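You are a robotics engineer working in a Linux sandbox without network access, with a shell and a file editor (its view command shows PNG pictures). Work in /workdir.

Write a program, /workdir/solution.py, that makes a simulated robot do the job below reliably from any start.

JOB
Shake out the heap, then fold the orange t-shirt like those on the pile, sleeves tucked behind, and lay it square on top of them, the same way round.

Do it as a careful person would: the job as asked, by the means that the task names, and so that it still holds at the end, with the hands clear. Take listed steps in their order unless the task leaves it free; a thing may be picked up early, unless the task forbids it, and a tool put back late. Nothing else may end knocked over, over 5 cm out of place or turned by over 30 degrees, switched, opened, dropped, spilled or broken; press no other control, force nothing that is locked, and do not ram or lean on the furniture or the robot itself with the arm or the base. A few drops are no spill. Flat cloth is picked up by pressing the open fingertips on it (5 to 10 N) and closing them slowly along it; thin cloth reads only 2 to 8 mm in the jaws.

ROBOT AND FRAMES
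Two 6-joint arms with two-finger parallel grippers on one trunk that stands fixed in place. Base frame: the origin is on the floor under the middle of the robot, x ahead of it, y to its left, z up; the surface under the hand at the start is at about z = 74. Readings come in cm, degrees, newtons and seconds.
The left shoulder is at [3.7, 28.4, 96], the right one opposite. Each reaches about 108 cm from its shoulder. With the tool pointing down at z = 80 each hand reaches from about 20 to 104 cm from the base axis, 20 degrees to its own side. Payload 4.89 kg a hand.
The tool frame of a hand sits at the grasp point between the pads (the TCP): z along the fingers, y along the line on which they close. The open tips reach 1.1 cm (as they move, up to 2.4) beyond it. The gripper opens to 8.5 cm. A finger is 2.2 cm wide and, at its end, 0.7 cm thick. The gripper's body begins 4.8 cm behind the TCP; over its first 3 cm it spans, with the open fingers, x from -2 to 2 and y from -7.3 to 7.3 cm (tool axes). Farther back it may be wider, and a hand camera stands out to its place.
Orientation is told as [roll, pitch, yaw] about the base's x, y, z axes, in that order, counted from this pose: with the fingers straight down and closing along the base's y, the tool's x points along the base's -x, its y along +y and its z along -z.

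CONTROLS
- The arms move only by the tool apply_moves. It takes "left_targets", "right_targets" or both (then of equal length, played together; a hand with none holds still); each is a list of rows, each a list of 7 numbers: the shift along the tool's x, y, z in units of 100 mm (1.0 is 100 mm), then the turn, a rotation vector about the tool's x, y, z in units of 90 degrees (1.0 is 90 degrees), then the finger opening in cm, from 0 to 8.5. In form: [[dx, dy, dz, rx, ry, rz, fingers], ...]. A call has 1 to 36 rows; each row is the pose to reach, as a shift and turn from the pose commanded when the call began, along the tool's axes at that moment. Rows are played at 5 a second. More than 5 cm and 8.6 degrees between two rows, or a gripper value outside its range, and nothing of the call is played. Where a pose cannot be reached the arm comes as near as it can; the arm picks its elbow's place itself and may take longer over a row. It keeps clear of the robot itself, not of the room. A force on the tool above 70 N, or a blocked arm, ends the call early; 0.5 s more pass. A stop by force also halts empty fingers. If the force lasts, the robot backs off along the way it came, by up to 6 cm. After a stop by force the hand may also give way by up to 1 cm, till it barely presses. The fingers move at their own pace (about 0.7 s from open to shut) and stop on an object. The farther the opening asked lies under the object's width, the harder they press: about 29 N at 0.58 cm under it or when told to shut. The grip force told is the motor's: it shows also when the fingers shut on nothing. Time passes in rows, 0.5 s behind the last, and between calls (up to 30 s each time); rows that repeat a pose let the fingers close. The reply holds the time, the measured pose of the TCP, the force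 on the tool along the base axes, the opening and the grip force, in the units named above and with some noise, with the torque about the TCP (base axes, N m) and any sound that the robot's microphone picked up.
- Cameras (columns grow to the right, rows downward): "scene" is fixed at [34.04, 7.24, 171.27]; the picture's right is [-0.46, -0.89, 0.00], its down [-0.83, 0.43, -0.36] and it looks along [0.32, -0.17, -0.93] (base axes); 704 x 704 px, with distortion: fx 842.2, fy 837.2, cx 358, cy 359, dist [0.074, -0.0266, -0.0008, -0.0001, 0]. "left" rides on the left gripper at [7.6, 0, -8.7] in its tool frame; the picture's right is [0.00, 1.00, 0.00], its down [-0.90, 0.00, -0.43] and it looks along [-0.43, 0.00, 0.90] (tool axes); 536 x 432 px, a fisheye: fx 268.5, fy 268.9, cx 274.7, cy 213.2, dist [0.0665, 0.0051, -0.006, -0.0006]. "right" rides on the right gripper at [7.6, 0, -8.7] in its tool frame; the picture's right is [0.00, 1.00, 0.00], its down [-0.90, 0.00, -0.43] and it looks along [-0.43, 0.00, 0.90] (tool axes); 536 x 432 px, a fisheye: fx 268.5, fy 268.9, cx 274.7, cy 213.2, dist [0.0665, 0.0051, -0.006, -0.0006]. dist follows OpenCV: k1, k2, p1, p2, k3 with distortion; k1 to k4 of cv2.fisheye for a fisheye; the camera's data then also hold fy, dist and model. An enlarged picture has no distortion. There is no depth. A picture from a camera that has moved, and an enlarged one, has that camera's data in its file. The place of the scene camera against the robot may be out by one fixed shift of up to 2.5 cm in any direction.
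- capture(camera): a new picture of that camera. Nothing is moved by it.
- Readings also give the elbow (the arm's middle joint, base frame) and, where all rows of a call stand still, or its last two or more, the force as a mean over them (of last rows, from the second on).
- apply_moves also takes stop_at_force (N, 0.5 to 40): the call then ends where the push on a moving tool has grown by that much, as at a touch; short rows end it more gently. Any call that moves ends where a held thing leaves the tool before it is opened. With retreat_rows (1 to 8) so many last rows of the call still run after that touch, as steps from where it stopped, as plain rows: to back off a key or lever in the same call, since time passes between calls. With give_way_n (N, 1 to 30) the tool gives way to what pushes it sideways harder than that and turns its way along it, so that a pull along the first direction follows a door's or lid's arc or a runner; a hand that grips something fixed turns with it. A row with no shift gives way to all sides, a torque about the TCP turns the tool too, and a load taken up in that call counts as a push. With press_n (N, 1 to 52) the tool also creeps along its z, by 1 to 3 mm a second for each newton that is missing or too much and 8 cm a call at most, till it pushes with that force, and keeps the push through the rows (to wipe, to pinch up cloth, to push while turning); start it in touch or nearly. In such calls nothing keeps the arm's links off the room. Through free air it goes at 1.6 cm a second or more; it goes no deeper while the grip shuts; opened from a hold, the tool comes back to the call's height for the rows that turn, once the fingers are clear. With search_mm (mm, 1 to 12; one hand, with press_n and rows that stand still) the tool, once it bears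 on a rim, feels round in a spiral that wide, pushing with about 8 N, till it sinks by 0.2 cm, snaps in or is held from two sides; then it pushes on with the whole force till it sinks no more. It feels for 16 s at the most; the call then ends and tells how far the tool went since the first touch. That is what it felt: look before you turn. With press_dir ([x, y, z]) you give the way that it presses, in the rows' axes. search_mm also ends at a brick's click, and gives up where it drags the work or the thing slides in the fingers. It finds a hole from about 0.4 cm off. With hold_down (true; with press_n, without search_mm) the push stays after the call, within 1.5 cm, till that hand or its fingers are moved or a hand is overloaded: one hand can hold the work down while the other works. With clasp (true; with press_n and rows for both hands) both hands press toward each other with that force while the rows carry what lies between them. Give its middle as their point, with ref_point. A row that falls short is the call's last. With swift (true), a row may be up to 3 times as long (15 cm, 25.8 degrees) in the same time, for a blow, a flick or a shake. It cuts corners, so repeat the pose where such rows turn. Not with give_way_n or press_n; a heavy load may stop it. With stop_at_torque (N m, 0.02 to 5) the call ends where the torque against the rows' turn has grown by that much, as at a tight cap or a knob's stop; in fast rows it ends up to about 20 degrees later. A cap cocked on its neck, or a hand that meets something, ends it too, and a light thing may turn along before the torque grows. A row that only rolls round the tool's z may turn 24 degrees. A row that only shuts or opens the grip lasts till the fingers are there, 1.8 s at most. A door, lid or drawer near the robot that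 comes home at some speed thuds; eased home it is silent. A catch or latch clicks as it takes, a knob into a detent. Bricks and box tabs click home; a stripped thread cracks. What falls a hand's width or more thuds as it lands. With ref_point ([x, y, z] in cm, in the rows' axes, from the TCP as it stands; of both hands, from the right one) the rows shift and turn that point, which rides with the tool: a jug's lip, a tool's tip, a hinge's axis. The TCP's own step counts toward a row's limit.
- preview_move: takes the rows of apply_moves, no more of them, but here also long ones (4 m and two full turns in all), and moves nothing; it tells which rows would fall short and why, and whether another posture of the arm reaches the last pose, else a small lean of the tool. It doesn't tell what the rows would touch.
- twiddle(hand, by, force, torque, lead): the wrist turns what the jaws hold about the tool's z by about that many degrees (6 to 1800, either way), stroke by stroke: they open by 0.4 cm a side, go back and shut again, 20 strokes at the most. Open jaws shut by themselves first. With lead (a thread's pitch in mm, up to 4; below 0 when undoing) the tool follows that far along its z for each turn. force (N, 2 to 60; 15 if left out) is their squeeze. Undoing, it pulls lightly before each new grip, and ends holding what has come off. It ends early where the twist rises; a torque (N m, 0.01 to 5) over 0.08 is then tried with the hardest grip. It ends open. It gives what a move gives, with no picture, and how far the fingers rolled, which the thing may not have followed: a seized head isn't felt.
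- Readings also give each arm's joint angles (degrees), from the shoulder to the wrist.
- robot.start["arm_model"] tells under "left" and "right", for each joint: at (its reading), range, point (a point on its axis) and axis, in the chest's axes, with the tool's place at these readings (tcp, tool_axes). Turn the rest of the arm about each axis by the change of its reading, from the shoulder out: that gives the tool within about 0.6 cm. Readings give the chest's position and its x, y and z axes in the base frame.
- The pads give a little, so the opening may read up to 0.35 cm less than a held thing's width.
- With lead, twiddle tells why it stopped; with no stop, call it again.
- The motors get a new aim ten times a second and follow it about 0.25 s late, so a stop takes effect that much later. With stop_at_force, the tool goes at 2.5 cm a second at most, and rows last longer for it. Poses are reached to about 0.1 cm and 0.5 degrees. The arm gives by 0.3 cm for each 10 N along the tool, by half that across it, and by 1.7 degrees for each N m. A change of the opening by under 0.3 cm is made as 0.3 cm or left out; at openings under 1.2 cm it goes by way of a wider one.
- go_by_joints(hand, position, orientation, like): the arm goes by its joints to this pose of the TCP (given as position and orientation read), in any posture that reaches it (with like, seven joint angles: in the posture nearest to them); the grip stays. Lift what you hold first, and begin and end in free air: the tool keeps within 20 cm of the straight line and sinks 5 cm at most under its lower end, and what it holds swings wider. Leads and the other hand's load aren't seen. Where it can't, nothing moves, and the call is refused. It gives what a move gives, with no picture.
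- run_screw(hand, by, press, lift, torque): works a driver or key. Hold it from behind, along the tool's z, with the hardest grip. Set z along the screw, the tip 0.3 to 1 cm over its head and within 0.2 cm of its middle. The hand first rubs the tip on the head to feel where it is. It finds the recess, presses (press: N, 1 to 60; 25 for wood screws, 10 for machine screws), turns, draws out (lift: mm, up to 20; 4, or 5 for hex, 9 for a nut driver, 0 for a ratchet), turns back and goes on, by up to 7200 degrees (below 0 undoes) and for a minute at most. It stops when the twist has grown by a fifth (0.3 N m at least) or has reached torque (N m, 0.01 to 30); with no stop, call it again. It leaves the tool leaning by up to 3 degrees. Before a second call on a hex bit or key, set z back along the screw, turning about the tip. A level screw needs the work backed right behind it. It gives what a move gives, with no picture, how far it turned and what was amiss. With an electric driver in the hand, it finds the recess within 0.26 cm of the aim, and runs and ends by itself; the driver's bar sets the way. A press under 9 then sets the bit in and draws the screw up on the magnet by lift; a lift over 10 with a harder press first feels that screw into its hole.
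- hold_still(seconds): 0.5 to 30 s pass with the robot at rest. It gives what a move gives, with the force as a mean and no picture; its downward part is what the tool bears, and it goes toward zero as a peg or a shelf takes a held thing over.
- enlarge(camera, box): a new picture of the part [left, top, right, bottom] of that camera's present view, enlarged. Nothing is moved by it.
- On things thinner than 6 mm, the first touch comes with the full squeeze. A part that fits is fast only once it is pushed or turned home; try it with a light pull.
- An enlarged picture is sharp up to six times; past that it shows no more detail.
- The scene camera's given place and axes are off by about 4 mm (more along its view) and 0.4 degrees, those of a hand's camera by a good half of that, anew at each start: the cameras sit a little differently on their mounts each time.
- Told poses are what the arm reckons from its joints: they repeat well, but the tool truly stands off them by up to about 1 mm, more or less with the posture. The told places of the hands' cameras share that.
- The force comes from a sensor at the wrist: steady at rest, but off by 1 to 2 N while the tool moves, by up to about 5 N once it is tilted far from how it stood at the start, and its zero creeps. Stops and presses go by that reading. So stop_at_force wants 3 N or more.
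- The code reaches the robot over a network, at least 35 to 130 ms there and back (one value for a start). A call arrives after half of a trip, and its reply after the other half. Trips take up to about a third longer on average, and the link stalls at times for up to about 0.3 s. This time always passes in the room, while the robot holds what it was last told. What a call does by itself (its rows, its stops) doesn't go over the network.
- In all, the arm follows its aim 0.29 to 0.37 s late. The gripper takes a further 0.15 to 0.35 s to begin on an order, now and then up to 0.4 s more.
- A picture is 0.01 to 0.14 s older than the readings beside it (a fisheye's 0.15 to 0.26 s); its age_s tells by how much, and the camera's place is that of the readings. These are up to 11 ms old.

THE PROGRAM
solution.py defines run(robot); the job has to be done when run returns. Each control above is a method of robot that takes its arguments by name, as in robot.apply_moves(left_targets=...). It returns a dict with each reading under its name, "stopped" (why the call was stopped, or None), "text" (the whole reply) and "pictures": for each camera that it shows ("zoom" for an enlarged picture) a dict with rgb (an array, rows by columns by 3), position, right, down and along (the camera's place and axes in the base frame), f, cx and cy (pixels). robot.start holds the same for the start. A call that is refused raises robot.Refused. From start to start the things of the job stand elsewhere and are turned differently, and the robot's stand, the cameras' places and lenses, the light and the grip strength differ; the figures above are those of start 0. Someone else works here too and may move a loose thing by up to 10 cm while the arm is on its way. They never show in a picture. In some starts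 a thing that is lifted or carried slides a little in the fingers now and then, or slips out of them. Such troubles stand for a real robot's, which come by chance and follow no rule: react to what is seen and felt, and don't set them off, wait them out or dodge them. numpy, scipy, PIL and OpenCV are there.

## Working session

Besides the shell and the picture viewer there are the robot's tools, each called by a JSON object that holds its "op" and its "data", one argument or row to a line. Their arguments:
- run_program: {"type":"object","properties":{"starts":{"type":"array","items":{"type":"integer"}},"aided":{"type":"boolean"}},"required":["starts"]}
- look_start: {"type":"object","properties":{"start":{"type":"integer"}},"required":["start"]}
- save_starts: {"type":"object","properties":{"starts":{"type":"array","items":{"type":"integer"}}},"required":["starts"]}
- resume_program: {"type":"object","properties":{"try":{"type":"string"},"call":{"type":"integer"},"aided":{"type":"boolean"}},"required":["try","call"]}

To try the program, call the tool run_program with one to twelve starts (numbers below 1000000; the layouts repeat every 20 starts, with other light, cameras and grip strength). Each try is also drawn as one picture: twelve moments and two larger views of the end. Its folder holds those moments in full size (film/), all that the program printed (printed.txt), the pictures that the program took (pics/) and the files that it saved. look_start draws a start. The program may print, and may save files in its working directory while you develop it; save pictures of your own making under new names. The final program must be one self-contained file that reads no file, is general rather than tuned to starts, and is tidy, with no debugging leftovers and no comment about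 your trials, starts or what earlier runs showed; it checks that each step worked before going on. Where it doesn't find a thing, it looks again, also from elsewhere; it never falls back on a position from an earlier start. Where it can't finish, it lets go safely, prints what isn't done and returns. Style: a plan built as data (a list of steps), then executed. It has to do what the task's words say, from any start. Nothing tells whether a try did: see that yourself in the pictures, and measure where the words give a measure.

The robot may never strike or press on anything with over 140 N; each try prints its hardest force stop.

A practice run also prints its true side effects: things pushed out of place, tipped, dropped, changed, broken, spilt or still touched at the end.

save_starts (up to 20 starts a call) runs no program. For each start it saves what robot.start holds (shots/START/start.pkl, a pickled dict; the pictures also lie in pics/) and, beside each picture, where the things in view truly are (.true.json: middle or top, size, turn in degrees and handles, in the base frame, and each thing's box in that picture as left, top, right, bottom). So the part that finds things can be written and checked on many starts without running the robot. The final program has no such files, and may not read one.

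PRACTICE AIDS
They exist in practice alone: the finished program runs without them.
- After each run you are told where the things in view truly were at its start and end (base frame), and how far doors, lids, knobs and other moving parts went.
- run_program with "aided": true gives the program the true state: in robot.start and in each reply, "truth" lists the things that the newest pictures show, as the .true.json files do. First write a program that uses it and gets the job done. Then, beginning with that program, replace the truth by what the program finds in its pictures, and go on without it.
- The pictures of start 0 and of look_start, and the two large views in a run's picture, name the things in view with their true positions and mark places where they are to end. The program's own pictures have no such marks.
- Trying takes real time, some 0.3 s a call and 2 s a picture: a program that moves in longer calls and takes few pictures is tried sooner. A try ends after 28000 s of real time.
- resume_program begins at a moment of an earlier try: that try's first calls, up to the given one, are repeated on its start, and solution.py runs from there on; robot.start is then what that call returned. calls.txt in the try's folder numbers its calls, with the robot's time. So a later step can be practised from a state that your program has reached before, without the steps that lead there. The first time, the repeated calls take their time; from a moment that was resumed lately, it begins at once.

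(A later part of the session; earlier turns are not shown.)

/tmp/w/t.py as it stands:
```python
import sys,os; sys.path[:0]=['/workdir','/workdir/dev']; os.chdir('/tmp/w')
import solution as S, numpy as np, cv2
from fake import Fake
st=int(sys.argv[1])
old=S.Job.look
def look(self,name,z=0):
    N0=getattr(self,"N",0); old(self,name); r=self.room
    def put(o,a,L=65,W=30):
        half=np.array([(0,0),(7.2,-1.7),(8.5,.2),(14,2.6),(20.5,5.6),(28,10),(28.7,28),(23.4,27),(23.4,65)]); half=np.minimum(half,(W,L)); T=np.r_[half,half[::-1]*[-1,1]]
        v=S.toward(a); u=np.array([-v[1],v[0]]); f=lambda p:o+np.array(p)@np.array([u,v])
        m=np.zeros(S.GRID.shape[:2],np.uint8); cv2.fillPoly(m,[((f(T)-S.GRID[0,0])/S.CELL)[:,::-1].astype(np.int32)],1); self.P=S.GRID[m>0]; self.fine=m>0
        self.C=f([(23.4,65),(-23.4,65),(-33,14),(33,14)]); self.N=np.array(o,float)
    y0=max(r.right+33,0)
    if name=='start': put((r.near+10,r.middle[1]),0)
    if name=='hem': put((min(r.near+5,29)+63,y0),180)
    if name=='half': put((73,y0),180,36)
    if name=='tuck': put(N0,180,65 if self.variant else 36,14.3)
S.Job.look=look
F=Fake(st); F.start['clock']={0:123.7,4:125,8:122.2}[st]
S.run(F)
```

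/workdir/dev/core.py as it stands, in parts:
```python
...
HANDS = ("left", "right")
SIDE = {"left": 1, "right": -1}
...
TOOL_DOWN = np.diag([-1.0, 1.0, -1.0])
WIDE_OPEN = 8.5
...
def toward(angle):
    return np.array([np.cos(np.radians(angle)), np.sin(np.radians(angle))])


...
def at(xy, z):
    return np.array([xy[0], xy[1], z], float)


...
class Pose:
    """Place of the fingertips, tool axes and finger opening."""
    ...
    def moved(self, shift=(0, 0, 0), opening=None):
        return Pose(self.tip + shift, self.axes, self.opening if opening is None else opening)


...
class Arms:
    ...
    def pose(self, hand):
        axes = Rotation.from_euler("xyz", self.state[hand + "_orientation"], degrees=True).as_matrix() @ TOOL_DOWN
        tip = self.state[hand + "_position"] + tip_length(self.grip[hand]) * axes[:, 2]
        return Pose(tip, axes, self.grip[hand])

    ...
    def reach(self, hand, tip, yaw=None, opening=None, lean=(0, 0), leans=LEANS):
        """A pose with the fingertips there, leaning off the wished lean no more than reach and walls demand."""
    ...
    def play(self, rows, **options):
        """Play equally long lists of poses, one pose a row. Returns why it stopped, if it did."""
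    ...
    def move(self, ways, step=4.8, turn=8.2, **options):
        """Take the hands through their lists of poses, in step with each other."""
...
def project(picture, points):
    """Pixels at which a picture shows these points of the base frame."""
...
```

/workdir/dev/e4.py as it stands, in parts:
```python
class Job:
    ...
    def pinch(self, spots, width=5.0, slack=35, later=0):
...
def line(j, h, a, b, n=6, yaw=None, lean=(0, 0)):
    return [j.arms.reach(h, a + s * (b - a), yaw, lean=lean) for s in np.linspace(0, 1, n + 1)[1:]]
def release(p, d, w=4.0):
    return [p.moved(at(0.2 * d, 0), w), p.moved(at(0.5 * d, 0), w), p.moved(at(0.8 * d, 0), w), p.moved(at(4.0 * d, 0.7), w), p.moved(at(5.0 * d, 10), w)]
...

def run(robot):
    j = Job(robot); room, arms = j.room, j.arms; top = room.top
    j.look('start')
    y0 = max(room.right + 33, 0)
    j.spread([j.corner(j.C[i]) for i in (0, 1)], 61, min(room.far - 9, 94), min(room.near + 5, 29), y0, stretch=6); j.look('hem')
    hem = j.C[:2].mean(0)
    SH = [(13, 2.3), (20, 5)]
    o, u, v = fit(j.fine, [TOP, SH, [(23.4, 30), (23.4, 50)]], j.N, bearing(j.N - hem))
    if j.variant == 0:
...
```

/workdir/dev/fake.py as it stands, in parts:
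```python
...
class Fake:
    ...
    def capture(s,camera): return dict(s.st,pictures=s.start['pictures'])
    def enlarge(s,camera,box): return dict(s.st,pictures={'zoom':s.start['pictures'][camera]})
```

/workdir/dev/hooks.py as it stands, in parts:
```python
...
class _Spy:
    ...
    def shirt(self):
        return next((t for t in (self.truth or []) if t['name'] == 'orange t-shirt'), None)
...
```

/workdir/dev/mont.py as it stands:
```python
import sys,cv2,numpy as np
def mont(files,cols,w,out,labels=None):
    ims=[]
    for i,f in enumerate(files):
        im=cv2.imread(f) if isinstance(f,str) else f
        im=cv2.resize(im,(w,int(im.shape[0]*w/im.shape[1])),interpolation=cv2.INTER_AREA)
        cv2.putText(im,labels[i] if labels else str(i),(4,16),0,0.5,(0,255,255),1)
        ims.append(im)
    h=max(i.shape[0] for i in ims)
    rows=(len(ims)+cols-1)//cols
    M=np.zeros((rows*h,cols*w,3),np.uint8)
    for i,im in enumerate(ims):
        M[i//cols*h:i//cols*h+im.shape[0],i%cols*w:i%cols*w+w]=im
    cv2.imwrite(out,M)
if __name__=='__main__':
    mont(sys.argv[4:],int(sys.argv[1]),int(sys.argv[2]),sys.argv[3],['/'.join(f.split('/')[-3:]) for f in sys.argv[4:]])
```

View /tmp/w/a.png

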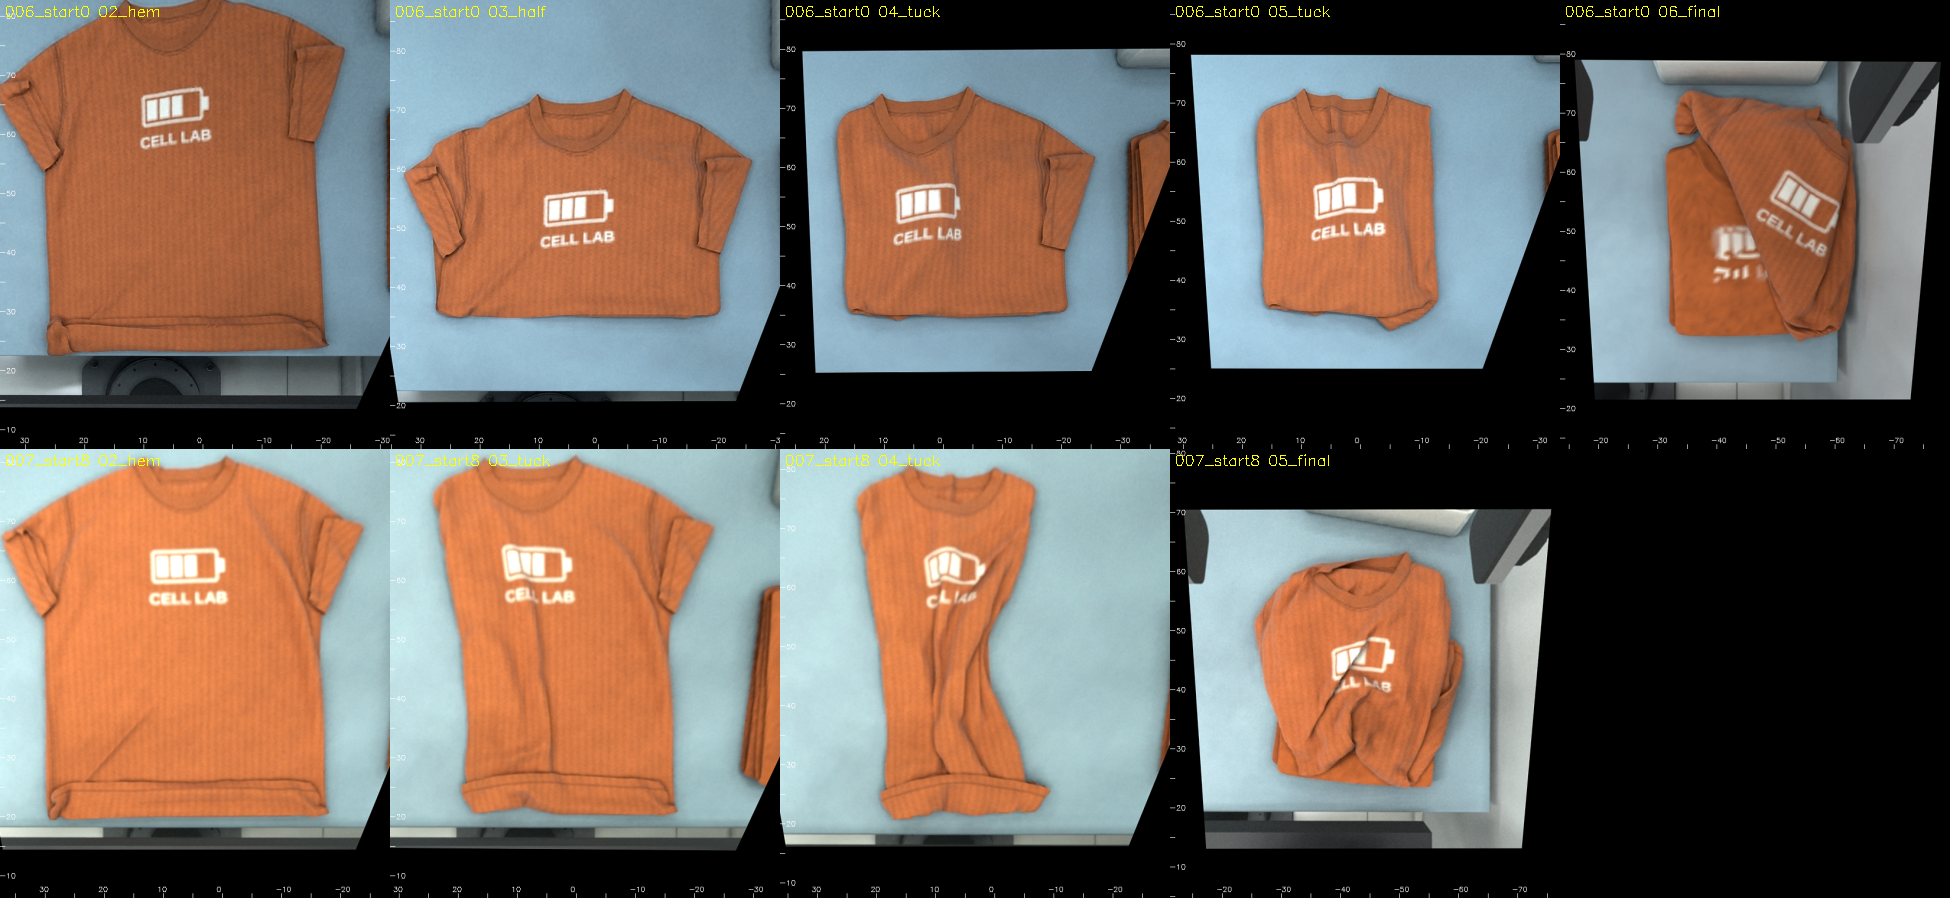

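View /tmp/w/b.png

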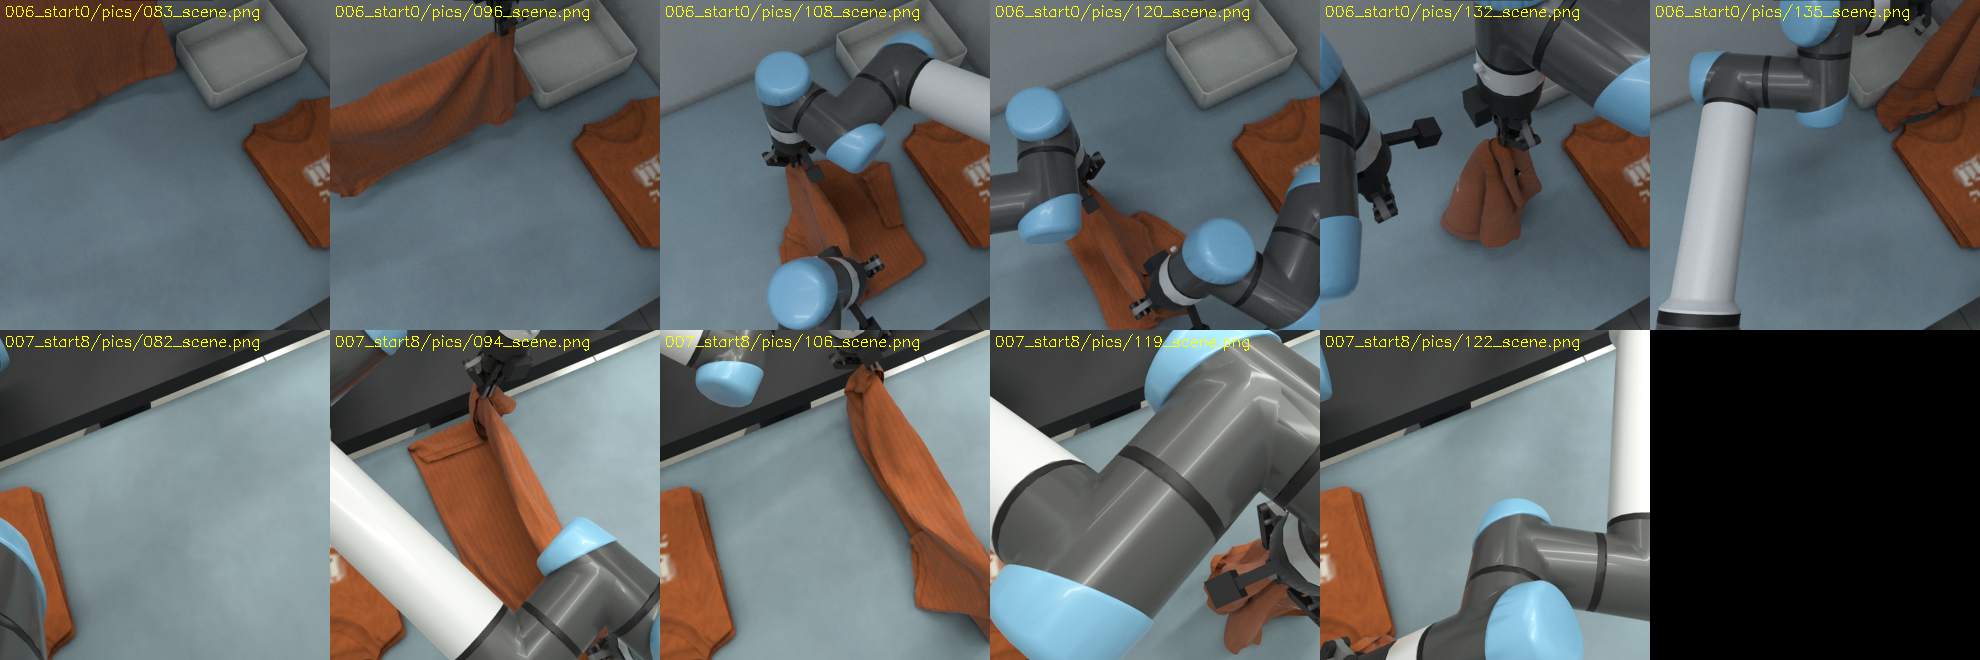

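```bash
cd /workdir; python3 /tmp/w/zoom.py 2 700 '(25,30)' /tmp/w/a.png 'runs/006_start0/look0[35]*'; grep -n 'LOOK' runs/006_start0/printed.txt; sed -n '1,3p;47,51p;98,102p' runs/006_start0/calls.txt
```

```text
5:LOOK 1 start call 5 area 2907.3125
16:LOOK 2 hem call 18 area 2690.0
26:LOOK 3 half call 29 area 1649.6875
35:LOOK 4 tuck call 39 area 1292.8125
44:LOOK 5 tuck call 49 area 964.625
1 2.9 s apply_moves
2 4.6 s apply_moves
3 4.7 s capture
47 121.7 s apply_moves
48 123.5 s apply_moves
49 123.5 s capture
50 123.6 s capture
51 123.7 s enlarge
98 220.3 s capture
99 220.4 s capture
100 220.5 s enlarge
101 224.4 s apply_moves
102 227.3 s apply_moves
```

View /tmp/w/a.png

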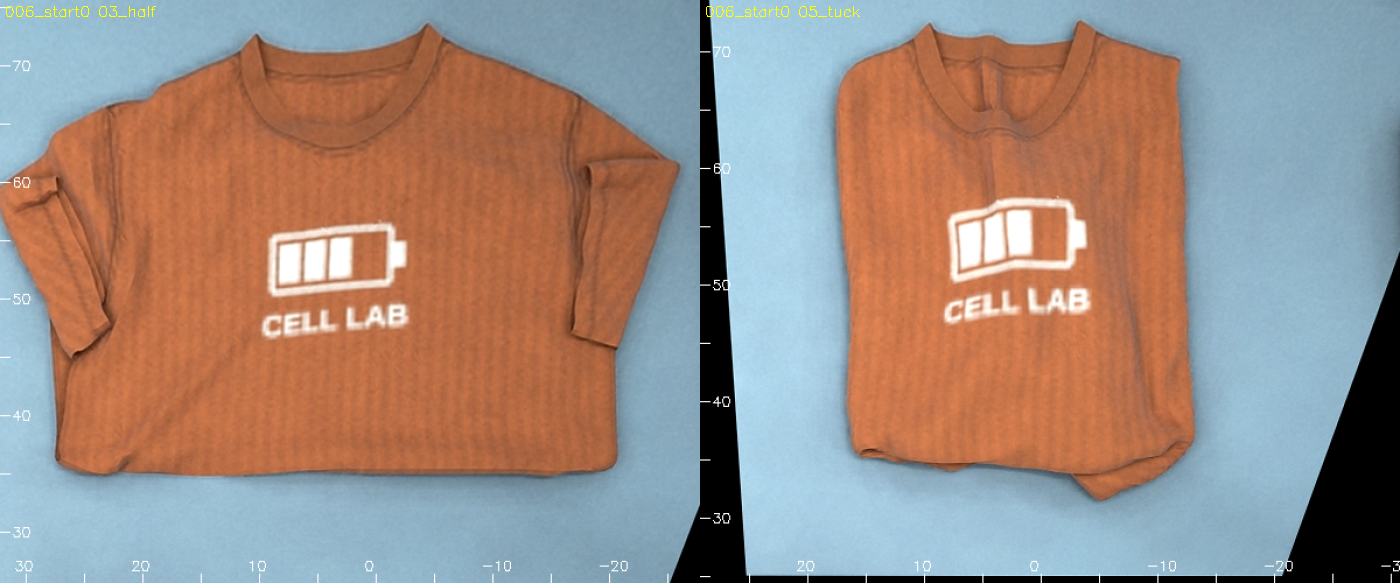

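```bash
cd /workdir; python3 - <<'EOF'
s=open('dev/e4.py').read()
s=s[:s.index('def run(robot):')]
s+='''
def final_look(j, c):
    robot, arms, room = j.robot, j.arms, j.room
    arms.move({'left': [arms.reach('left', at((42, 18), 130), 0)], 'right': [arms.reach('right', at(c + (0, 4), 130), 0, WIDE_OPEN, (-8, 0))]})
    pics = {'right': robot.capture(camera='right')['pictures']['right']}
    px = project(pics['right'], [at(c + (a, b), 79) for a in (-25, 25) for b in (-22, 22)])
    pics['zoom'] = robot.enlarge(camera='right', box=[int(b) for b in [*np.maximum(px.min(0) - 10, 0), *np.minimum(px.max(0) + 10, (535, 431))]])['pictures']['zoom']
    j.k += 1
    _pickle.dump(dict(pics=pics, truth=robot.truth, room=room.__dict__, call=robot.n), open('look%02d_%s.pkl' % (j.k, 'final'), 'wb'))
    print(robot.shirt()); robot.capture(camera='scene')
def run(robot):
    j = Job(robot); room, arms = j.room, j.arms; top = room.top
    a = PAR['a']
    j.pinch({h: (np.array([35 + PAR['inset'], 1.7 + a * SIDE[h]]), 180) for h in HANDS}, PAR['w'], 0, later=-180)
    c, ang = np.array(j.pile[:2]), j.pile[2]; f, l = toward(ang), toward(ang + 90)
    yaws = {h: arms.yaw[h] + ang for h in HANDS}
    a += PAR['spread']
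    A = {h: at(c + (18.6 + PAR['drag']) * f + a * SIDE[h] * l, 78 + PAR['hang']) for h in HANDS}; B = {h: at(c + (-18.6 + PAR['end']) * f + a * SIDE[h] * l, 78 + PAR['endz']) for h in HANDS}
    U = {h: at((62, 1.7 + a * SIDE[h]), 119) for h in HANDS}
    lx = -np.clip(2 * (38 - B['right'][0]), 0, 28); lean = {'left': (lx, -36), 'right': (lx, -24)}
    arms.move({h: line(j, h, arms.pose(h).tip, U[h], 2) for h in HANDS}, step=4)
    robot.capture(camera='scene'); robot.capture(camera='left')
    arms.move({h: line(j, h, U[h], A[h], 5, yaws[h], lean[h]) for h in HANDS}, step=4)
    robot.capture(camera='scene'); robot.capture(camera='left')
    ways = {h: line(j, h, A[h], B[h], 8, None, lean[h]) for h in HANDS}
    arms.move({h: w + release(w[-1], -f, 5)[:3] + [w[-1].moved(at(-1.5 * f, 4), 5), w[-1].moved(at(5 * f, 12), 5)] for h, w in ways.items()}, step=3.5)
    final_look(j, c)
'''
open('dev/e5.py','w').write(s)
EOF
cat > dev/var.py <<'EOF'

CASES = [(220, 22, -62, -29.8, (50.4, -45.7, 2), 0)]
PAR = dict(a=9.5, inset=3.0, w=7.0, spread=0.2, drag=3, hang=38, end=3.0, endz=2.0)
EOF
cat dev/core.py dev/var.py dev/e5.py dev/hooks.py > solution.py
cat > /tmp/w/last.sh <<'EOF'
cd /workdir; r=$(ls -d runs/* | tail -1); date
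python3 /tmp/w/zoom.py 1 560 '(28,28)' /tmp/w/z.png "$r/look*final*"
python3 dev/mont.py 4 490 /tmp/w/a.png $(ls $r/pics/*scene.png | tail -3) /tmp/w/z.png
grep -E 'truth|press_n|fit|fold|reach|MISS|name' $r/printed.txt | cut -c1-420
EOF
```

```text
(no output)
```

{"op": "resume_program", "data": {
  "try": "006_start0",
  "call": 100,
  "aided": true
}}

```text
start 0: the program ran to its end; ended at 246 s after 13 calls; force stops 0; side effects: none; picture: runs/008_start0/film.png
truly, at the start (base frame, cm): orange t-shirt middle [58.2, -6.7, 78.4], its own corners (two of the hem, then the upper outer ends) [[48.8, -7.5, 74.4], [59.2, -4.9, 74.2], [50.2, -19.3, 75.2], [51.3, -0.8, 74.1]], the middle of its top edge [69.1, -9.9, 74.5], 12% lying open; folded orange t-shirt middle [50.4, -45.7, 76.9], turned -88.0 degrees; folded orange t-shirt middle [52.0, -45.1, 74.9], turned -90.0 degrees; white shirt tub middle [88.6, -44.2, 78.2], turned -90.0 degrees
truly, at the end (base frame, cm): orange t-shirt middle [46.3, -45.7, 79.5], its own corners (two of the hem, then the upper outer ends) [[49.4, -46.4, 78.1], [49.3, -51.2, 78.1], [56.3, -53.5, 78.2], [52.8, -39.2, 78.0]], the middle of its top edge [65.1, -42.7, 78.1], 31% lying open
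```

```bash
bash /tmp/w/last.sh
```

```text
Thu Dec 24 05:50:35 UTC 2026
   #2 rows 8 t 227.8 +3.4 real 33 L [38.0, 11.1, 77.1] [0, 0, 90] o0.83 F[-0.7, 0.6, 11.2] R [38.1, -7.8, 76.9] [0, 0, 90] o0.80 F[0.6, 0.9, 13.4] {'press_n': 7} 
   #5 truth [[55.8, 1.2, 98.0], [55.3, -2.4, 99.6], [62.9, -4.2, 98.1], [59.0, 7.8, 94.2]] [66.7, 3.8, 87.6] 0.09 123.4
   #8 truth [[66.1, -46.1, 97.7], [66.5, -50.5, 95.0], [72.2, -52.4, 94.0], [66.6, -39.6, 93.9]] [75.7, -39.7, 86.4] 0.09 120.8
{'name': 'orange t-shirt', 'centre': [46.3, -45.7, 79.5], 'corners': [[32.6, -32.2, 80.6], [31.8, -59.8, 80.7], [63.2, -61.1, 76.5], [60.3, -30.1, 76.9]], 'top_z': 82.9, 'own_corners': [[49.4, -46.4, 78.1], [49.3, -51.2, 78.1], [56.3, -53.5, 78.2], [52.8, -39.2, 78.0]], 'lies_open': 0.31, 'neck': [65.1, -42.7, 78.1]}
```

View /tmp/w/a.png

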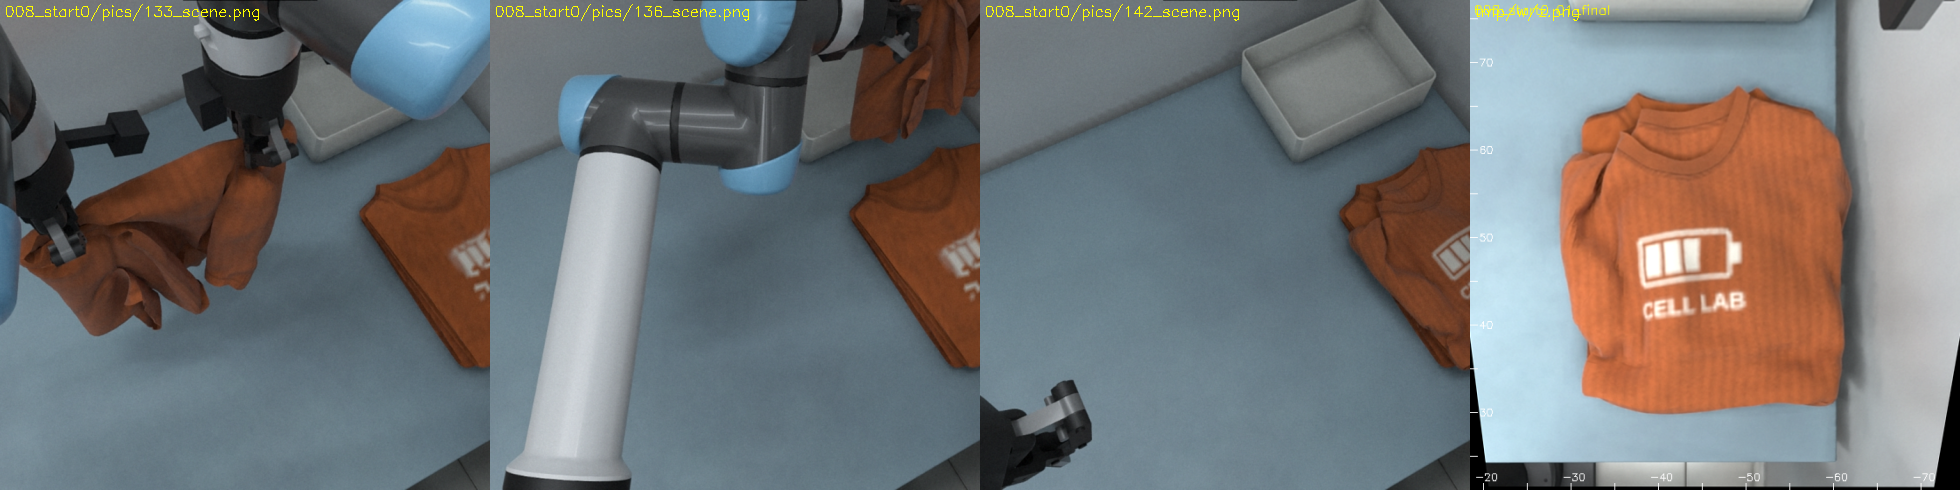

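```bash
cd /workdir; python3 - <<'EOF'
s=open('dev/e5.py').read()
s=s[:s.index('def run(robot):')]
s+='''
def held(tip, heading, pitch, roll, w=0.0):
    R = Rotation.from_euler('z', heading, degrees=True) * Rotation.from_euler('y', -pitch, degrees=True) * Rotation.from_euler('x', -roll, degrees=True) * Rotation.from_euler('z', 90, degrees=True)
    return Pose(np.asarray(tip, float), R.as_matrix() @ TOOL_DOWN, w)
def run(robot):
    j = Job(robot); room, arms = j.room, j.arms; top = room.top
    a, w, roll = PAR['a'], PAR['w'], PAR['roll']
    g = {h: held((35 + PAR['inset'], 1.7 + a * SIDE[h], top + 1.0), 0, 0, roll[h], w) for h in HANDS}
    arms.move({h: [g[h].moved((0, 0, 9)), g[h].moved((0, 0, 2)), g[h]] for h in HANDS})
    ws = [w, *np.linspace(w, 0, 6)[1:], 0, 0]
    arms.play({h: [g[h].moved((0, 0.08 * (-1) ** i, -0.2), o) for i, o in enumerate(ws)] for h in g}, press_n=7)
    c, ang = np.array(j.pile[:2]), j.pile[2]; f, l = toward(ang), toward(ang + 90)
    a += PAR['spread']
    arms.move({h: [held((50, 1.7 + a * SIDE[h], 93), 0, PAR['pitch'][0] / 2, roll[h]), held((62, 1.7 + a * SIDE[h], 115), 0, PAR['pitch'][0], roll[h])] for h in HANDS}, step=4)
    robot.capture(camera='scene'); robot.capture(camera='left')
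    A = {h: held(at(c + PAR['start'] * f + a * SIDE[h] * l, 78 + PAR['hang']), ang, PAR['pitch'][0], roll[h] + SIDE[h] * PAR['toe']) for h in HANDS}
    B = {h: held(at(c + (-18.6 + PAR['end']) * f + a * SIDE[h] * l, 78 + PAR['endz']), ang, PAR['pitch'][1], roll[h]) for h in HANDS}
    arms.move({h: [A[h].moved(at(5 * l, 3)), A[h].moved(at(2 * l, 3)), A[h].moved(at(0.7 * l, 3)), A[h].moved((0, 0, 3))] for h in HANDS}, step=3.5)
    robot.capture(camera='left'); robot.hold_still(seconds=1.5)
    robot.capture(camera='scene'); robot.capture(camera='left')
    arms.move({h: [A[h], B[h]] + release(B[h], -0.3 * f, 5)[:3] + [B[h].moved(at(-1.0 * f + 2.5 * l, 5), 5), B[h].moved(at(3 * f + 5 * l, 12), 5)] for h in HANDS}, step=3.0)
    arms.yaw = {h: 90 for h in HANDS}
    final_look(j, c)
'''
open('dev/e5.py','w').write(s)
EOF
cat > dev/var.py <<'EOF'

CASES = [(220, 22, -62, -29.8, (50.4, -45.7, 2), 0)]
PAR = dict(a=9.5, inset=3.0, w=7.0, spread=0.2, start=15.5, hang=34, end=4.3, endz=2.3, roll=dict(left=38, right=31), pitch=(0, -8), toe=0)
EOF
cat dev/core.py dev/var.py dev/e5.py dev/hooks.py > solution.py; cat >> dev/fake.py <<'EOF'
    def hold_still(s,seconds): return s.st
EOF
python3 /tmp/w/t.py 0 2>&1 | grep -v '^ *$' | grep -E '!!|Error|drag|line' | cut -c1-330 | sed 's/F\[[^]]*\]//g'
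```

```text
   #6 rows 16 t 13.2 +3.9 real 0 L [65.5, -34.0, 116.9] [0, 38, 92] o0.40  R [66.2, -53.6, 117.0] [0, 31, 92] o0.40    !! IK left row 15 [ 66. -34. 117.] err 14.3 q [ 37.  68.   2.  86.  61. 136.]
```

{"op": "resume_program", "data": {
  "try": "006_start0",
  "call": 100,
  "aided": true
}}

```text
start 0: the program ran to its end; ended at 248 s after 15 calls; force stops 0; side effects: none; picture: runs/009_start0/film.png
truly, at the start (base frame, cm): orange t-shirt middle [58.2, -6.7, 78.4], its own corners (two of the hem, then the upper outer ends) [[48.8, -7.5, 74.4], [59.2, -4.9, 74.2], [50.2, -19.3, 75.2], [51.3, -0.8, 74.1]], the middle of its top edge [69.1, -9.9, 74.5], 12% lying open; folded orange t-shirt middle [50.4, -45.7, 76.9], turned -88.0 degrees; folded orange t-shirt middle [52.0, -45.1, 74.9], turned -90.0 degrees; white shirt tub middle [88.6, -44.2, 78.2], turned -90.0 degrees
truly, at the end (base frame, cm): orange t-shirt middle [47.5, -45.8, 79.2], its own corners (two of the hem, then the upper outer ends) [[49.1, -41.2, 79.2], [47.3, -51.0, 78.1], [58.5, -54.6, 78.0], [54.2, -37.5, 78.0]], the middle of its top edge [65.2, -44.1, 78.1], 33% lying open
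```

```bash
bash /tmp/w/last.sh
```

```text
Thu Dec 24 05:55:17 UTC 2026
   #2 rows 8 t 227.4 +3.0 real 28 L [38.1, 12.6, 76.9] [0, 38, 90] o0.77 F[3.3, -1.6, 13.3] R [38.1, -6.6, 77.0] [-1, 31, 90] o0.93 F[1.8, 0.7, 16.9] {'press_n': 7} 
   #5 truth [[55.2, 1.6, 92.6], [56.9, -2.6, 94.9], [62.2, -7.8, 89.7], [57.9, 9.5, 89.2]] [65.6, 4.5, 82.6] 0.1 118.5
   #6 rows 15 t 236.0 +4.5 real 29 L [65.5, -32.2, 116.9] [0, 38, 92] o0.77 F[0.6, -2.4, 0.0] R [66.2, -53.0, 117.1] [0, 31, 92] o0.70 F[0.0, 0.5, 0.7]   left hand out of reach, approached as far as the arm can: row 14 (row 14: joint 3 at its end (1 is at the shoulder); short by 1.1 cm and 0.0 degrees)
   #7 truth [[58.8, -43.1, 92.8], [60.6, -48.8, 95.6], [66.0, -53.4, 90.4], [61.9, -35.6, 89.8]] [69.3, -40.9, 83.3] 0.09 119.2
   #10 truth [[58.9, -43.0, 92.7], [60.6, -48.8, 95.6], [66.0, -53.4, 90.4], [61.8, -35.5, 89.8]] [69.3, -40.9, 83.3] 0.09 119.2
{'name': 'orange t-shirt', 'centre': [47.5, -45.8, 79.2], 'corners': [[32.3, -32.9, 80.4], [33.7, -60.3, 81.1], [66.0, -59.2, 77.9], [62.5, -27.5, 74.2]], 'top_z': 83.2, 'own_corners': [[49.1, -41.2, 79.2], [47.3, -51.0, 78.1], [58.5, -54.6, 78.0], [54.2, -37.5, 78.0]], 'lies_open': 0.33, 'neck': [65.2, -44.1, 78.1]}
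```

View /tmp/w/a.png

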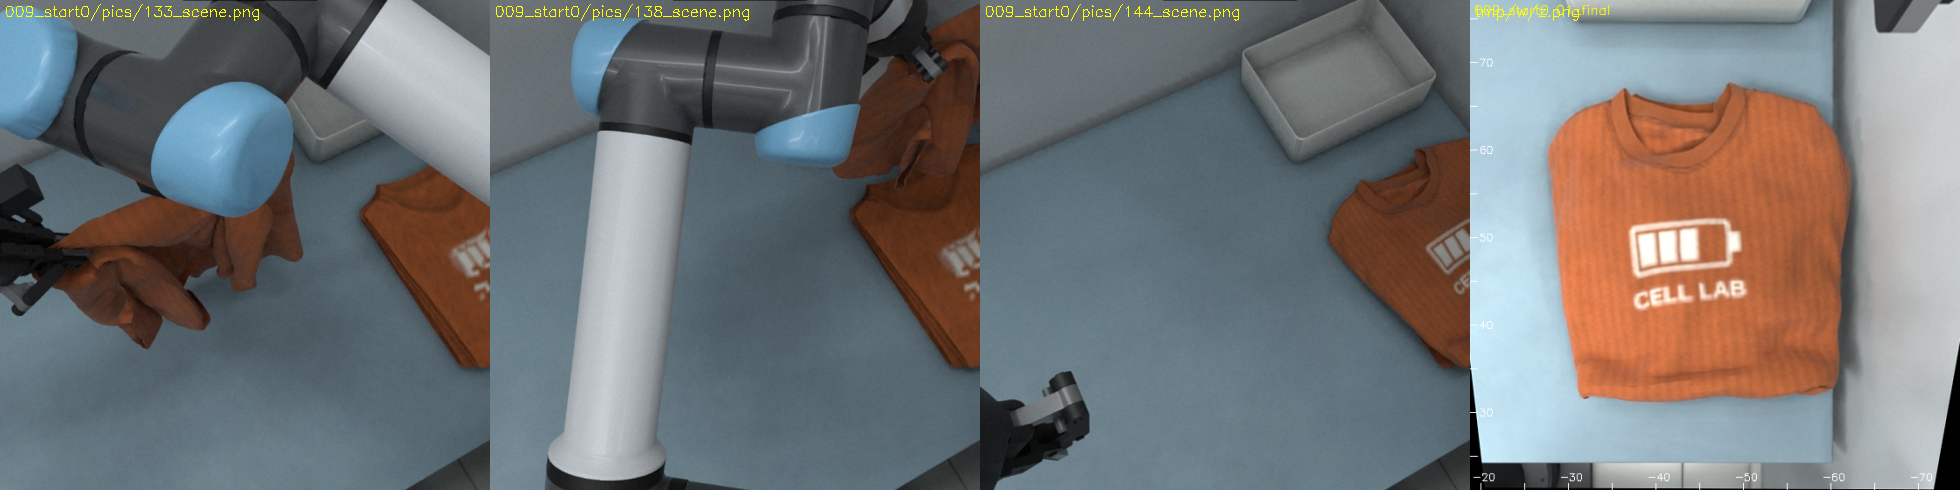

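```bash
cd /workdir; python3 - <<'EOF'
s=open('dev/e5.py').read()
s=s.replace("def held(tip, heading, pitch, roll, w=0.0):","def held(h, tip, heading, pitch, roll, w=0.0):").replace("Rotation.from_euler('z', 90, degrees=True)","Rotation.from_euler('z', -90 * SIDE[h], degrees=True)")
s=s.replace("held((","held(h, (").replace("held(at(","held(h, at(").replace("1.7 + a","PAR['mid'] + a")
s=s.replace("    a += PAR['spread']\n","    a0 = a + 0.2; a += PAR['spread']\n").replace("PAR['end']) * f + a * SIDE","PAR['end']) * f + a0 * SIDE")
s=s.replace("    robot.capture(camera='left'); robot.hold_still(seconds=1.5)\n","")
s=s.replace("[A[h].moved(at(5 * l, 3)), A[h].moved(at(2 * l, 3)), A[h].moved(at(0.7 * l, 3)), A[h].moved((0, 0, 3))]","[A[h].moved(at(5 * l, 2)), A[h].moved(at(2 * l, 2)), A[h].moved((0, 0, 2))]")
s=s.replace("arms.move({h: [A[h], B[h]]","M = {h: Pose(0.55 * A[h].tip + 0.45 * B[h].tip + at(0.45 * (a - a0) * SIDE[h] * l, 0), A[h].axes, 0) for h in HANDS}\n    arms.move({h: [A[h], M[h], B[h]]")
s=s.replace("arms.yaw = {h: 90 for","arms.yaw = {h: -90 * SIDE[h] for")
open('dev/e5.py','w').write(s)
EOF
cat > dev/var.py <<'EOF'

CASES = [(220, 22, -62, -29.8, (50.4, -45.7, 2), 0)]
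PAR = dict(a=7.3, mid=1.0, inset=3.0, w=7.0, spread=-1.8, start=15.5, hang=34, end=4.3, endz=2.3, roll=dict(left=34, right=25), pitch=(12, -8), toe=0)
EOF
cat dev/core.py dev/var.py dev/e5.py dev/hooks.py > solution.py
python3 /tmp/w/t.py 0 2>&1 | grep -v '^ *$' | grep -E '!!|Error|drag|line' | cut -c1-330 | sed 's/F\[[^]]*\]//g'
```

```text
   #6 rows 14 t 12.8 +3.5 real 0 L [65.2, -38.4, 115.9] [14, -33, -96] o0.40  R [65.6, -49.7, 116.1] [-13, 24, 86] o0.40    !! IK left row 13 [ 65. -38. 116.] err 21.0 q [ 42.  73.   2.  89.  73. -45.]
   #9 rows 24 t 18.3 +5.5 real 0 L [38.9, -32.4, 94.0] [-10, -34, -83] o5.00  R [39.4, -47.7, 94.1] [9, 25, 96] o5.00    !! IK left row 0 [ 65. -38. 114.] err 13.2 q [ 42.  74.   2.  92.  73. -45.]
```

{"op": "resume_program", "data": {
  "try": "006_start0",
  "call": 100,
  "aided": true
}}

```text
start 0: the program ran to its end; ended at 242 s after 13 calls; force stops 0; side effects: none; picture: runs/010_start0/film.png
truly, at the start (base frame, cm): orange t-shirt middle [58.2, -6.7, 78.4], its own corners (two of the hem, then the upper outer ends) [[48.8, -7.5, 74.4], [59.2, -4.9, 74.2], [50.2, -19.3, 75.2], [51.3, -0.8, 74.1]], the middle of its top edge [69.1, -9.9, 74.5], 12% lying open; folded orange t-shirt middle [50.4, -45.7, 76.9], turned -88.0 degrees; folded orange t-shirt middle [52.0, -45.1, 74.9], turned -90.0 degrees; white shirt tub middle [88.6, -44.2, 78.2], turned -90.0 degrees
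truly, at the end (base frame, cm): orange t-shirt middle [63.4, -44.0, 80.4], its own corners (two of the hem, then the upper outer ends) [[58.0, -42.3, 78.6], [56.8, -45.5, 78.0], [63.9, -60.6, 74.3], [63.4, -35.9, 78.0]], the middle of its top edge [70.0, -49.4, 75.8], 18% lying open
```

```bash
bash /tmp/w/last.sh
```

```text
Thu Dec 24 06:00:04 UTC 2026
   #2 rows 8 t 227.9 +3.5 real 38 L [37.9, 9.6, 77.0] [0, -34, -90] o0.83 F[-0.9, -0.8, 16.7] R [38.1, -5.3, 77.2] [0, 25, 90] o0.83 F[3.2, -1.1, 16.1] {'press_n': 7} 
   #5 truth [[54.6, 1.5, 92.9], [54.7, 0.9, 96.1], [61.3, -12.1, 86.0], [59.7, 6.5, 89.3]] [69.4, 5.7, 84.0] 0.09 119.1
   #6 rows 14 t 236.4 +4.3 real 38 L [64.9, -35.2, 115.7] [15, -33, -96] o0.77 F[-0.2, -2.7, -0.2] R [65.4, -47.6, 116.2] [-13, 24, 86] o0.70 F[0.6, -0.5, 0.4]   left hand out of reach, approached as far as the arm can: row 13 (row 13: joint 3 at its end (1 is at the shoulder); short by 1.1 cm and 0.0 degrees)
   #8 truth [[58.3, -42.5, 92.3], [59.1, -42.9, 95.6], [65.6, -56.8, 85.8], [62.9, -36.0, 88.7]] [72.1, -38.4, 83.2] 0.09 118.4
   #9 rows 25 t 237.6 +1.2 real 9 L [65.0, -35.5, 115.5] [15, -33, -96] o0.77 F[-0.2, -2.2, 0.1] R [65.4, -48.7, 115.2] [-13, 24, 87] o0.70 F[1.2, -0.4, 1.9]   left hand out of reach, approached as far as the arm can: row 1 (row 1: joint 3 at its end (1 is at the shoulder); short by 1.5 cm and 0.0 degrees)
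{'name': 'orange t-shirt', 'centre': [63.4, -44.0, 80.4], 'corners': [[56.5, -57.8, 78.1], [71.9, -57.6, 76.7], [71.4, -30.1, 74.7], [58.2, -28.8, 85.1]], 'top_z': 90.0, 'own_corners': [[58.0, -42.3, 78.6], [56.8, -45.5, 78.0], [63.9, -60.6, 74.3], [63.4, -35.9, 78.0]], 'lies_open': 0.18, 'neck': [70.0, -49.4, 75.8]}
```

View /tmp/w/a.png

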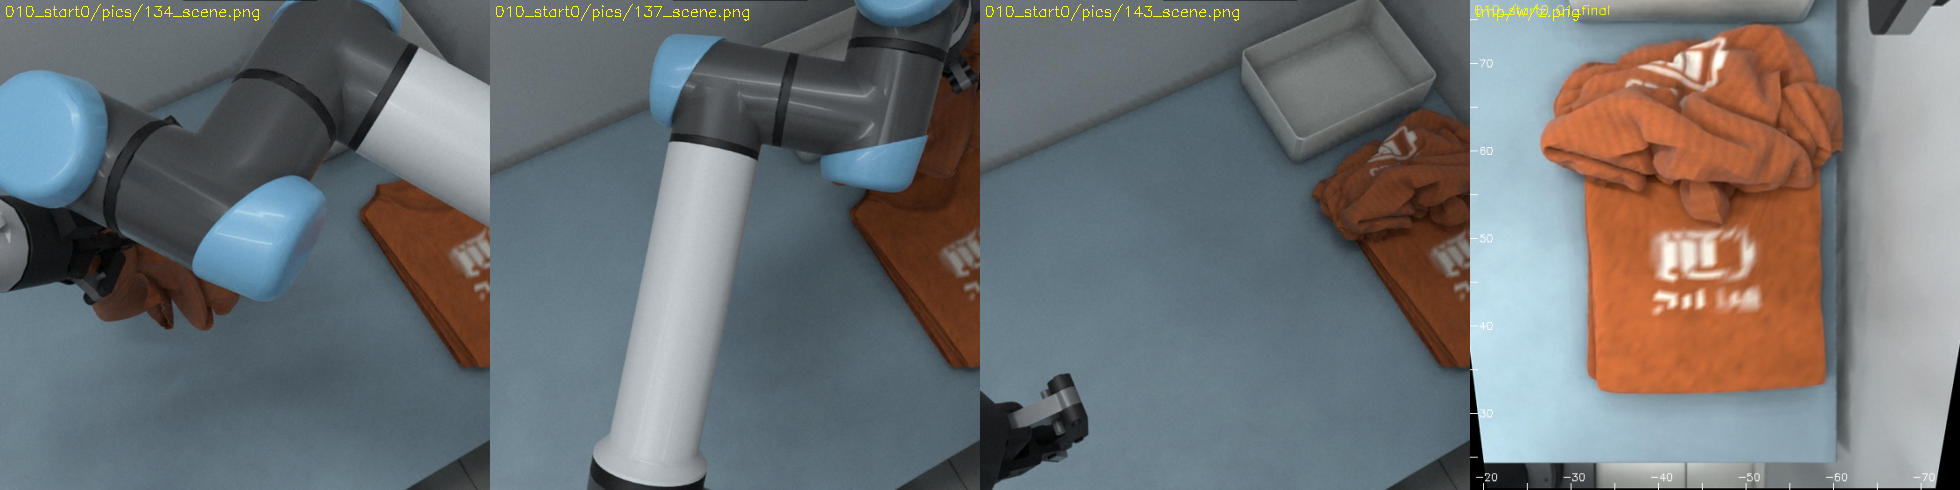

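```bash
cd /workdir; python3 - <<'EOF'
s=open('dev/e5.py').read()
s=s[:s.index('def run(robot):')]
s+='''
def run(robot):
    j = Job(robot); room, arms = j.room, j.arms; top = room.top
    a, w, roll = PAR['a'], PAR['w'], PAR['roll']
    g = {h: held(h, (71.3 - PAR['v'], PAR['mid'] + a * SIDE[h], top + 1.0), 0, 0, roll[h], w) for h in HANDS}
    arms.move({h: [g[h].moved((0, 0, 9)), g[h].moved((0, 0, 2)), g[h]] for h in HANDS})
    ws = [w, *np.linspace(w, 0, 6)[1:], 0, 0]
    arms.play({h: [g[h].moved((0, 0.08 * (-1) ** i, -0.2), o) for i, o in enumerate(ws)] for h in g}, press_n=7)
    c, ang = np.array(j.pile[:2]), j.pile[2]; f, l = toward(ang), toward(ang + 90)
    a += PAR['spread']
    arms.move({h: [held(h, (55, PAR['mid'] + a * SIDE[h], 88), 0, PAR['pitch'][0] / 2, roll[h]), held(h, (45, PAR['mid'] + a * SIDE[h], 107), 0, PAR['pitch'][0], roll[h])] for h in HANDS}, step=4)
    robot.capture(camera='scene'); robot.capture(camera='left')
    A = {h: held(h, at(c + PAR['start'] * f + a * SIDE[h] * l, 78 + PAR['hang']), ang, PAR['pitch'][0], roll[h]) for h in HANDS}
    B = {h: held(h, at(c + PAR['end'] * f + a * SIDE[h] * l, 78 + PAR['endz']), ang, PAR['pitch'][1], roll[h]) for h in HANDS}
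    arms.move({h: [A[h].moved(at(5 * l, 3)), A[h].moved(at(2 * l, 3)), A[h].moved((0, 0, 3))] for h in HANDS}, step=3.5)
    robot.capture(camera='scene'); robot.capture(camera='left')
    arms.move({h: [A[h], B[h]] + [B[h].moved(at(k * 0.7 * f, 0), min(w, 2.0 * k)) for k in range(1, 6)] + [B[h].moved(at(3 * f + 2.5 * l, 5), w), B[h].moved(at(5 * l, 12), w)] for h in HANDS}, step=3.0)
    arms.yaw = {h: -90 * SIDE[h] for h in HANDS}
    final_look(j, c)
'''
open('dev/e6.py','w').write(s)
EOF
cat > dev/var.py <<'EOF'

CASES = [(220, 22, -62, -29.8, (50.4, -45.7, 2), 0)]
PAR = dict(a=9.0, mid=1.8, v=9.0, w=7.0, spread=0.2, start=-18.0, hang=26, end=4.8, endz=2.5, roll=dict(left=34, right=28), pitch=(10, 30))
EOF
cat dev/core.py dev/var.py dev/e6.py dev/hooks.py > solution.py
python3 /tmp/w/t.py 0 2>&1 | grep -v '^ *$' | grep -E '!!|Error|drag|line' | cut -c1-330 | sed 's/F\[[^]]*\]//g'
```

```text
(no output)
```

{"op": "resume_program", "data": {
  "try": "006_start0",
  "call": 100,
  "aided": true
}}

```text
start 0: the program ran to its end; ended at 246 s after 13 calls; force stops 0; side effects: none; picture: runs/011_start0/film.png
truly, at the start (base frame, cm): orange t-shirt middle [58.2, -6.7, 78.4], its own corners (two of the hem, then the upper outer ends) [[48.8, -7.5, 74.4], [59.2, -4.9, 74.2], [50.2, -19.3, 75.2], [51.3, -0.8, 74.1]], the middle of its top edge [69.1, -9.9, 74.5], 12% lying open; folded orange t-shirt middle [50.4, -45.7, 76.9], turned -88.0 degrees; folded orange t-shirt middle [52.0, -45.1, 74.9], turned -90.0 degrees; white shirt tub middle [88.6, -44.2, 78.2], turned -90.0 degrees
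truly, at the end (base frame, cm): orange t-shirt middle [45.4, -38.9, 78.6], its own corners (two of the hem, then the upper outer ends) [[39.3, -9.4, 74.2], [44.6, -29.5, 75.3], [48.9, -46.7, 78.0], [49.6, -43.9, 78.0]], the middle of its top edge [55.1, -44.8, 78.1], 32% lying open
```

```bash
bash /tmp/w/last.sh
```

```text
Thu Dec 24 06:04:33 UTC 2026
   #2 rows 8 t 228.6 +3.2 real 26 L [62.3, 11.8, 76.9] [0, -34, -90] o0.67 F[-1.0, -0.4, 17.5] R [62.4, -6.3, 77.0] [0, 28, 90] o1.66 F[-0.7, 0.8, 15.5] {'press_n': 7} 
   #5 truth [[51.2, 12.7, 74.2], [47.3, -6.3, 74.2], [46.9, 0.0, 98.4], [47.5, 5.3, 98.3]] [47.6, 2.8, 98.7] 0.16 109.2
   #8 truth [[39.3, -9.4, 74.2], [44.6, -29.6, 75.3], [34.4, -46.8, 99.5], [35.3, -42.5, 99.1]] [35.2, -45.0, 99.5] 0.23 109.7
{'name': 'orange t-shirt', 'centre': [45.4, -38.9, 78.6], 'corners': [[27.6, -22.9, 74.8], [44.9, -56.5, 78.4], [61.1, -56.8, 78.1], [40.6, -8.9, 74.3]], 'top_z': 83.5, 'own_corners': [[39.3, -9.4, 74.2], [44.6, -29.5, 75.3], [48.9, -46.7, 78.0], [49.6, -43.9, 78.0]], 'lies_open': 0.32, 'neck': [55.1, -44.8, 78.1]}
```

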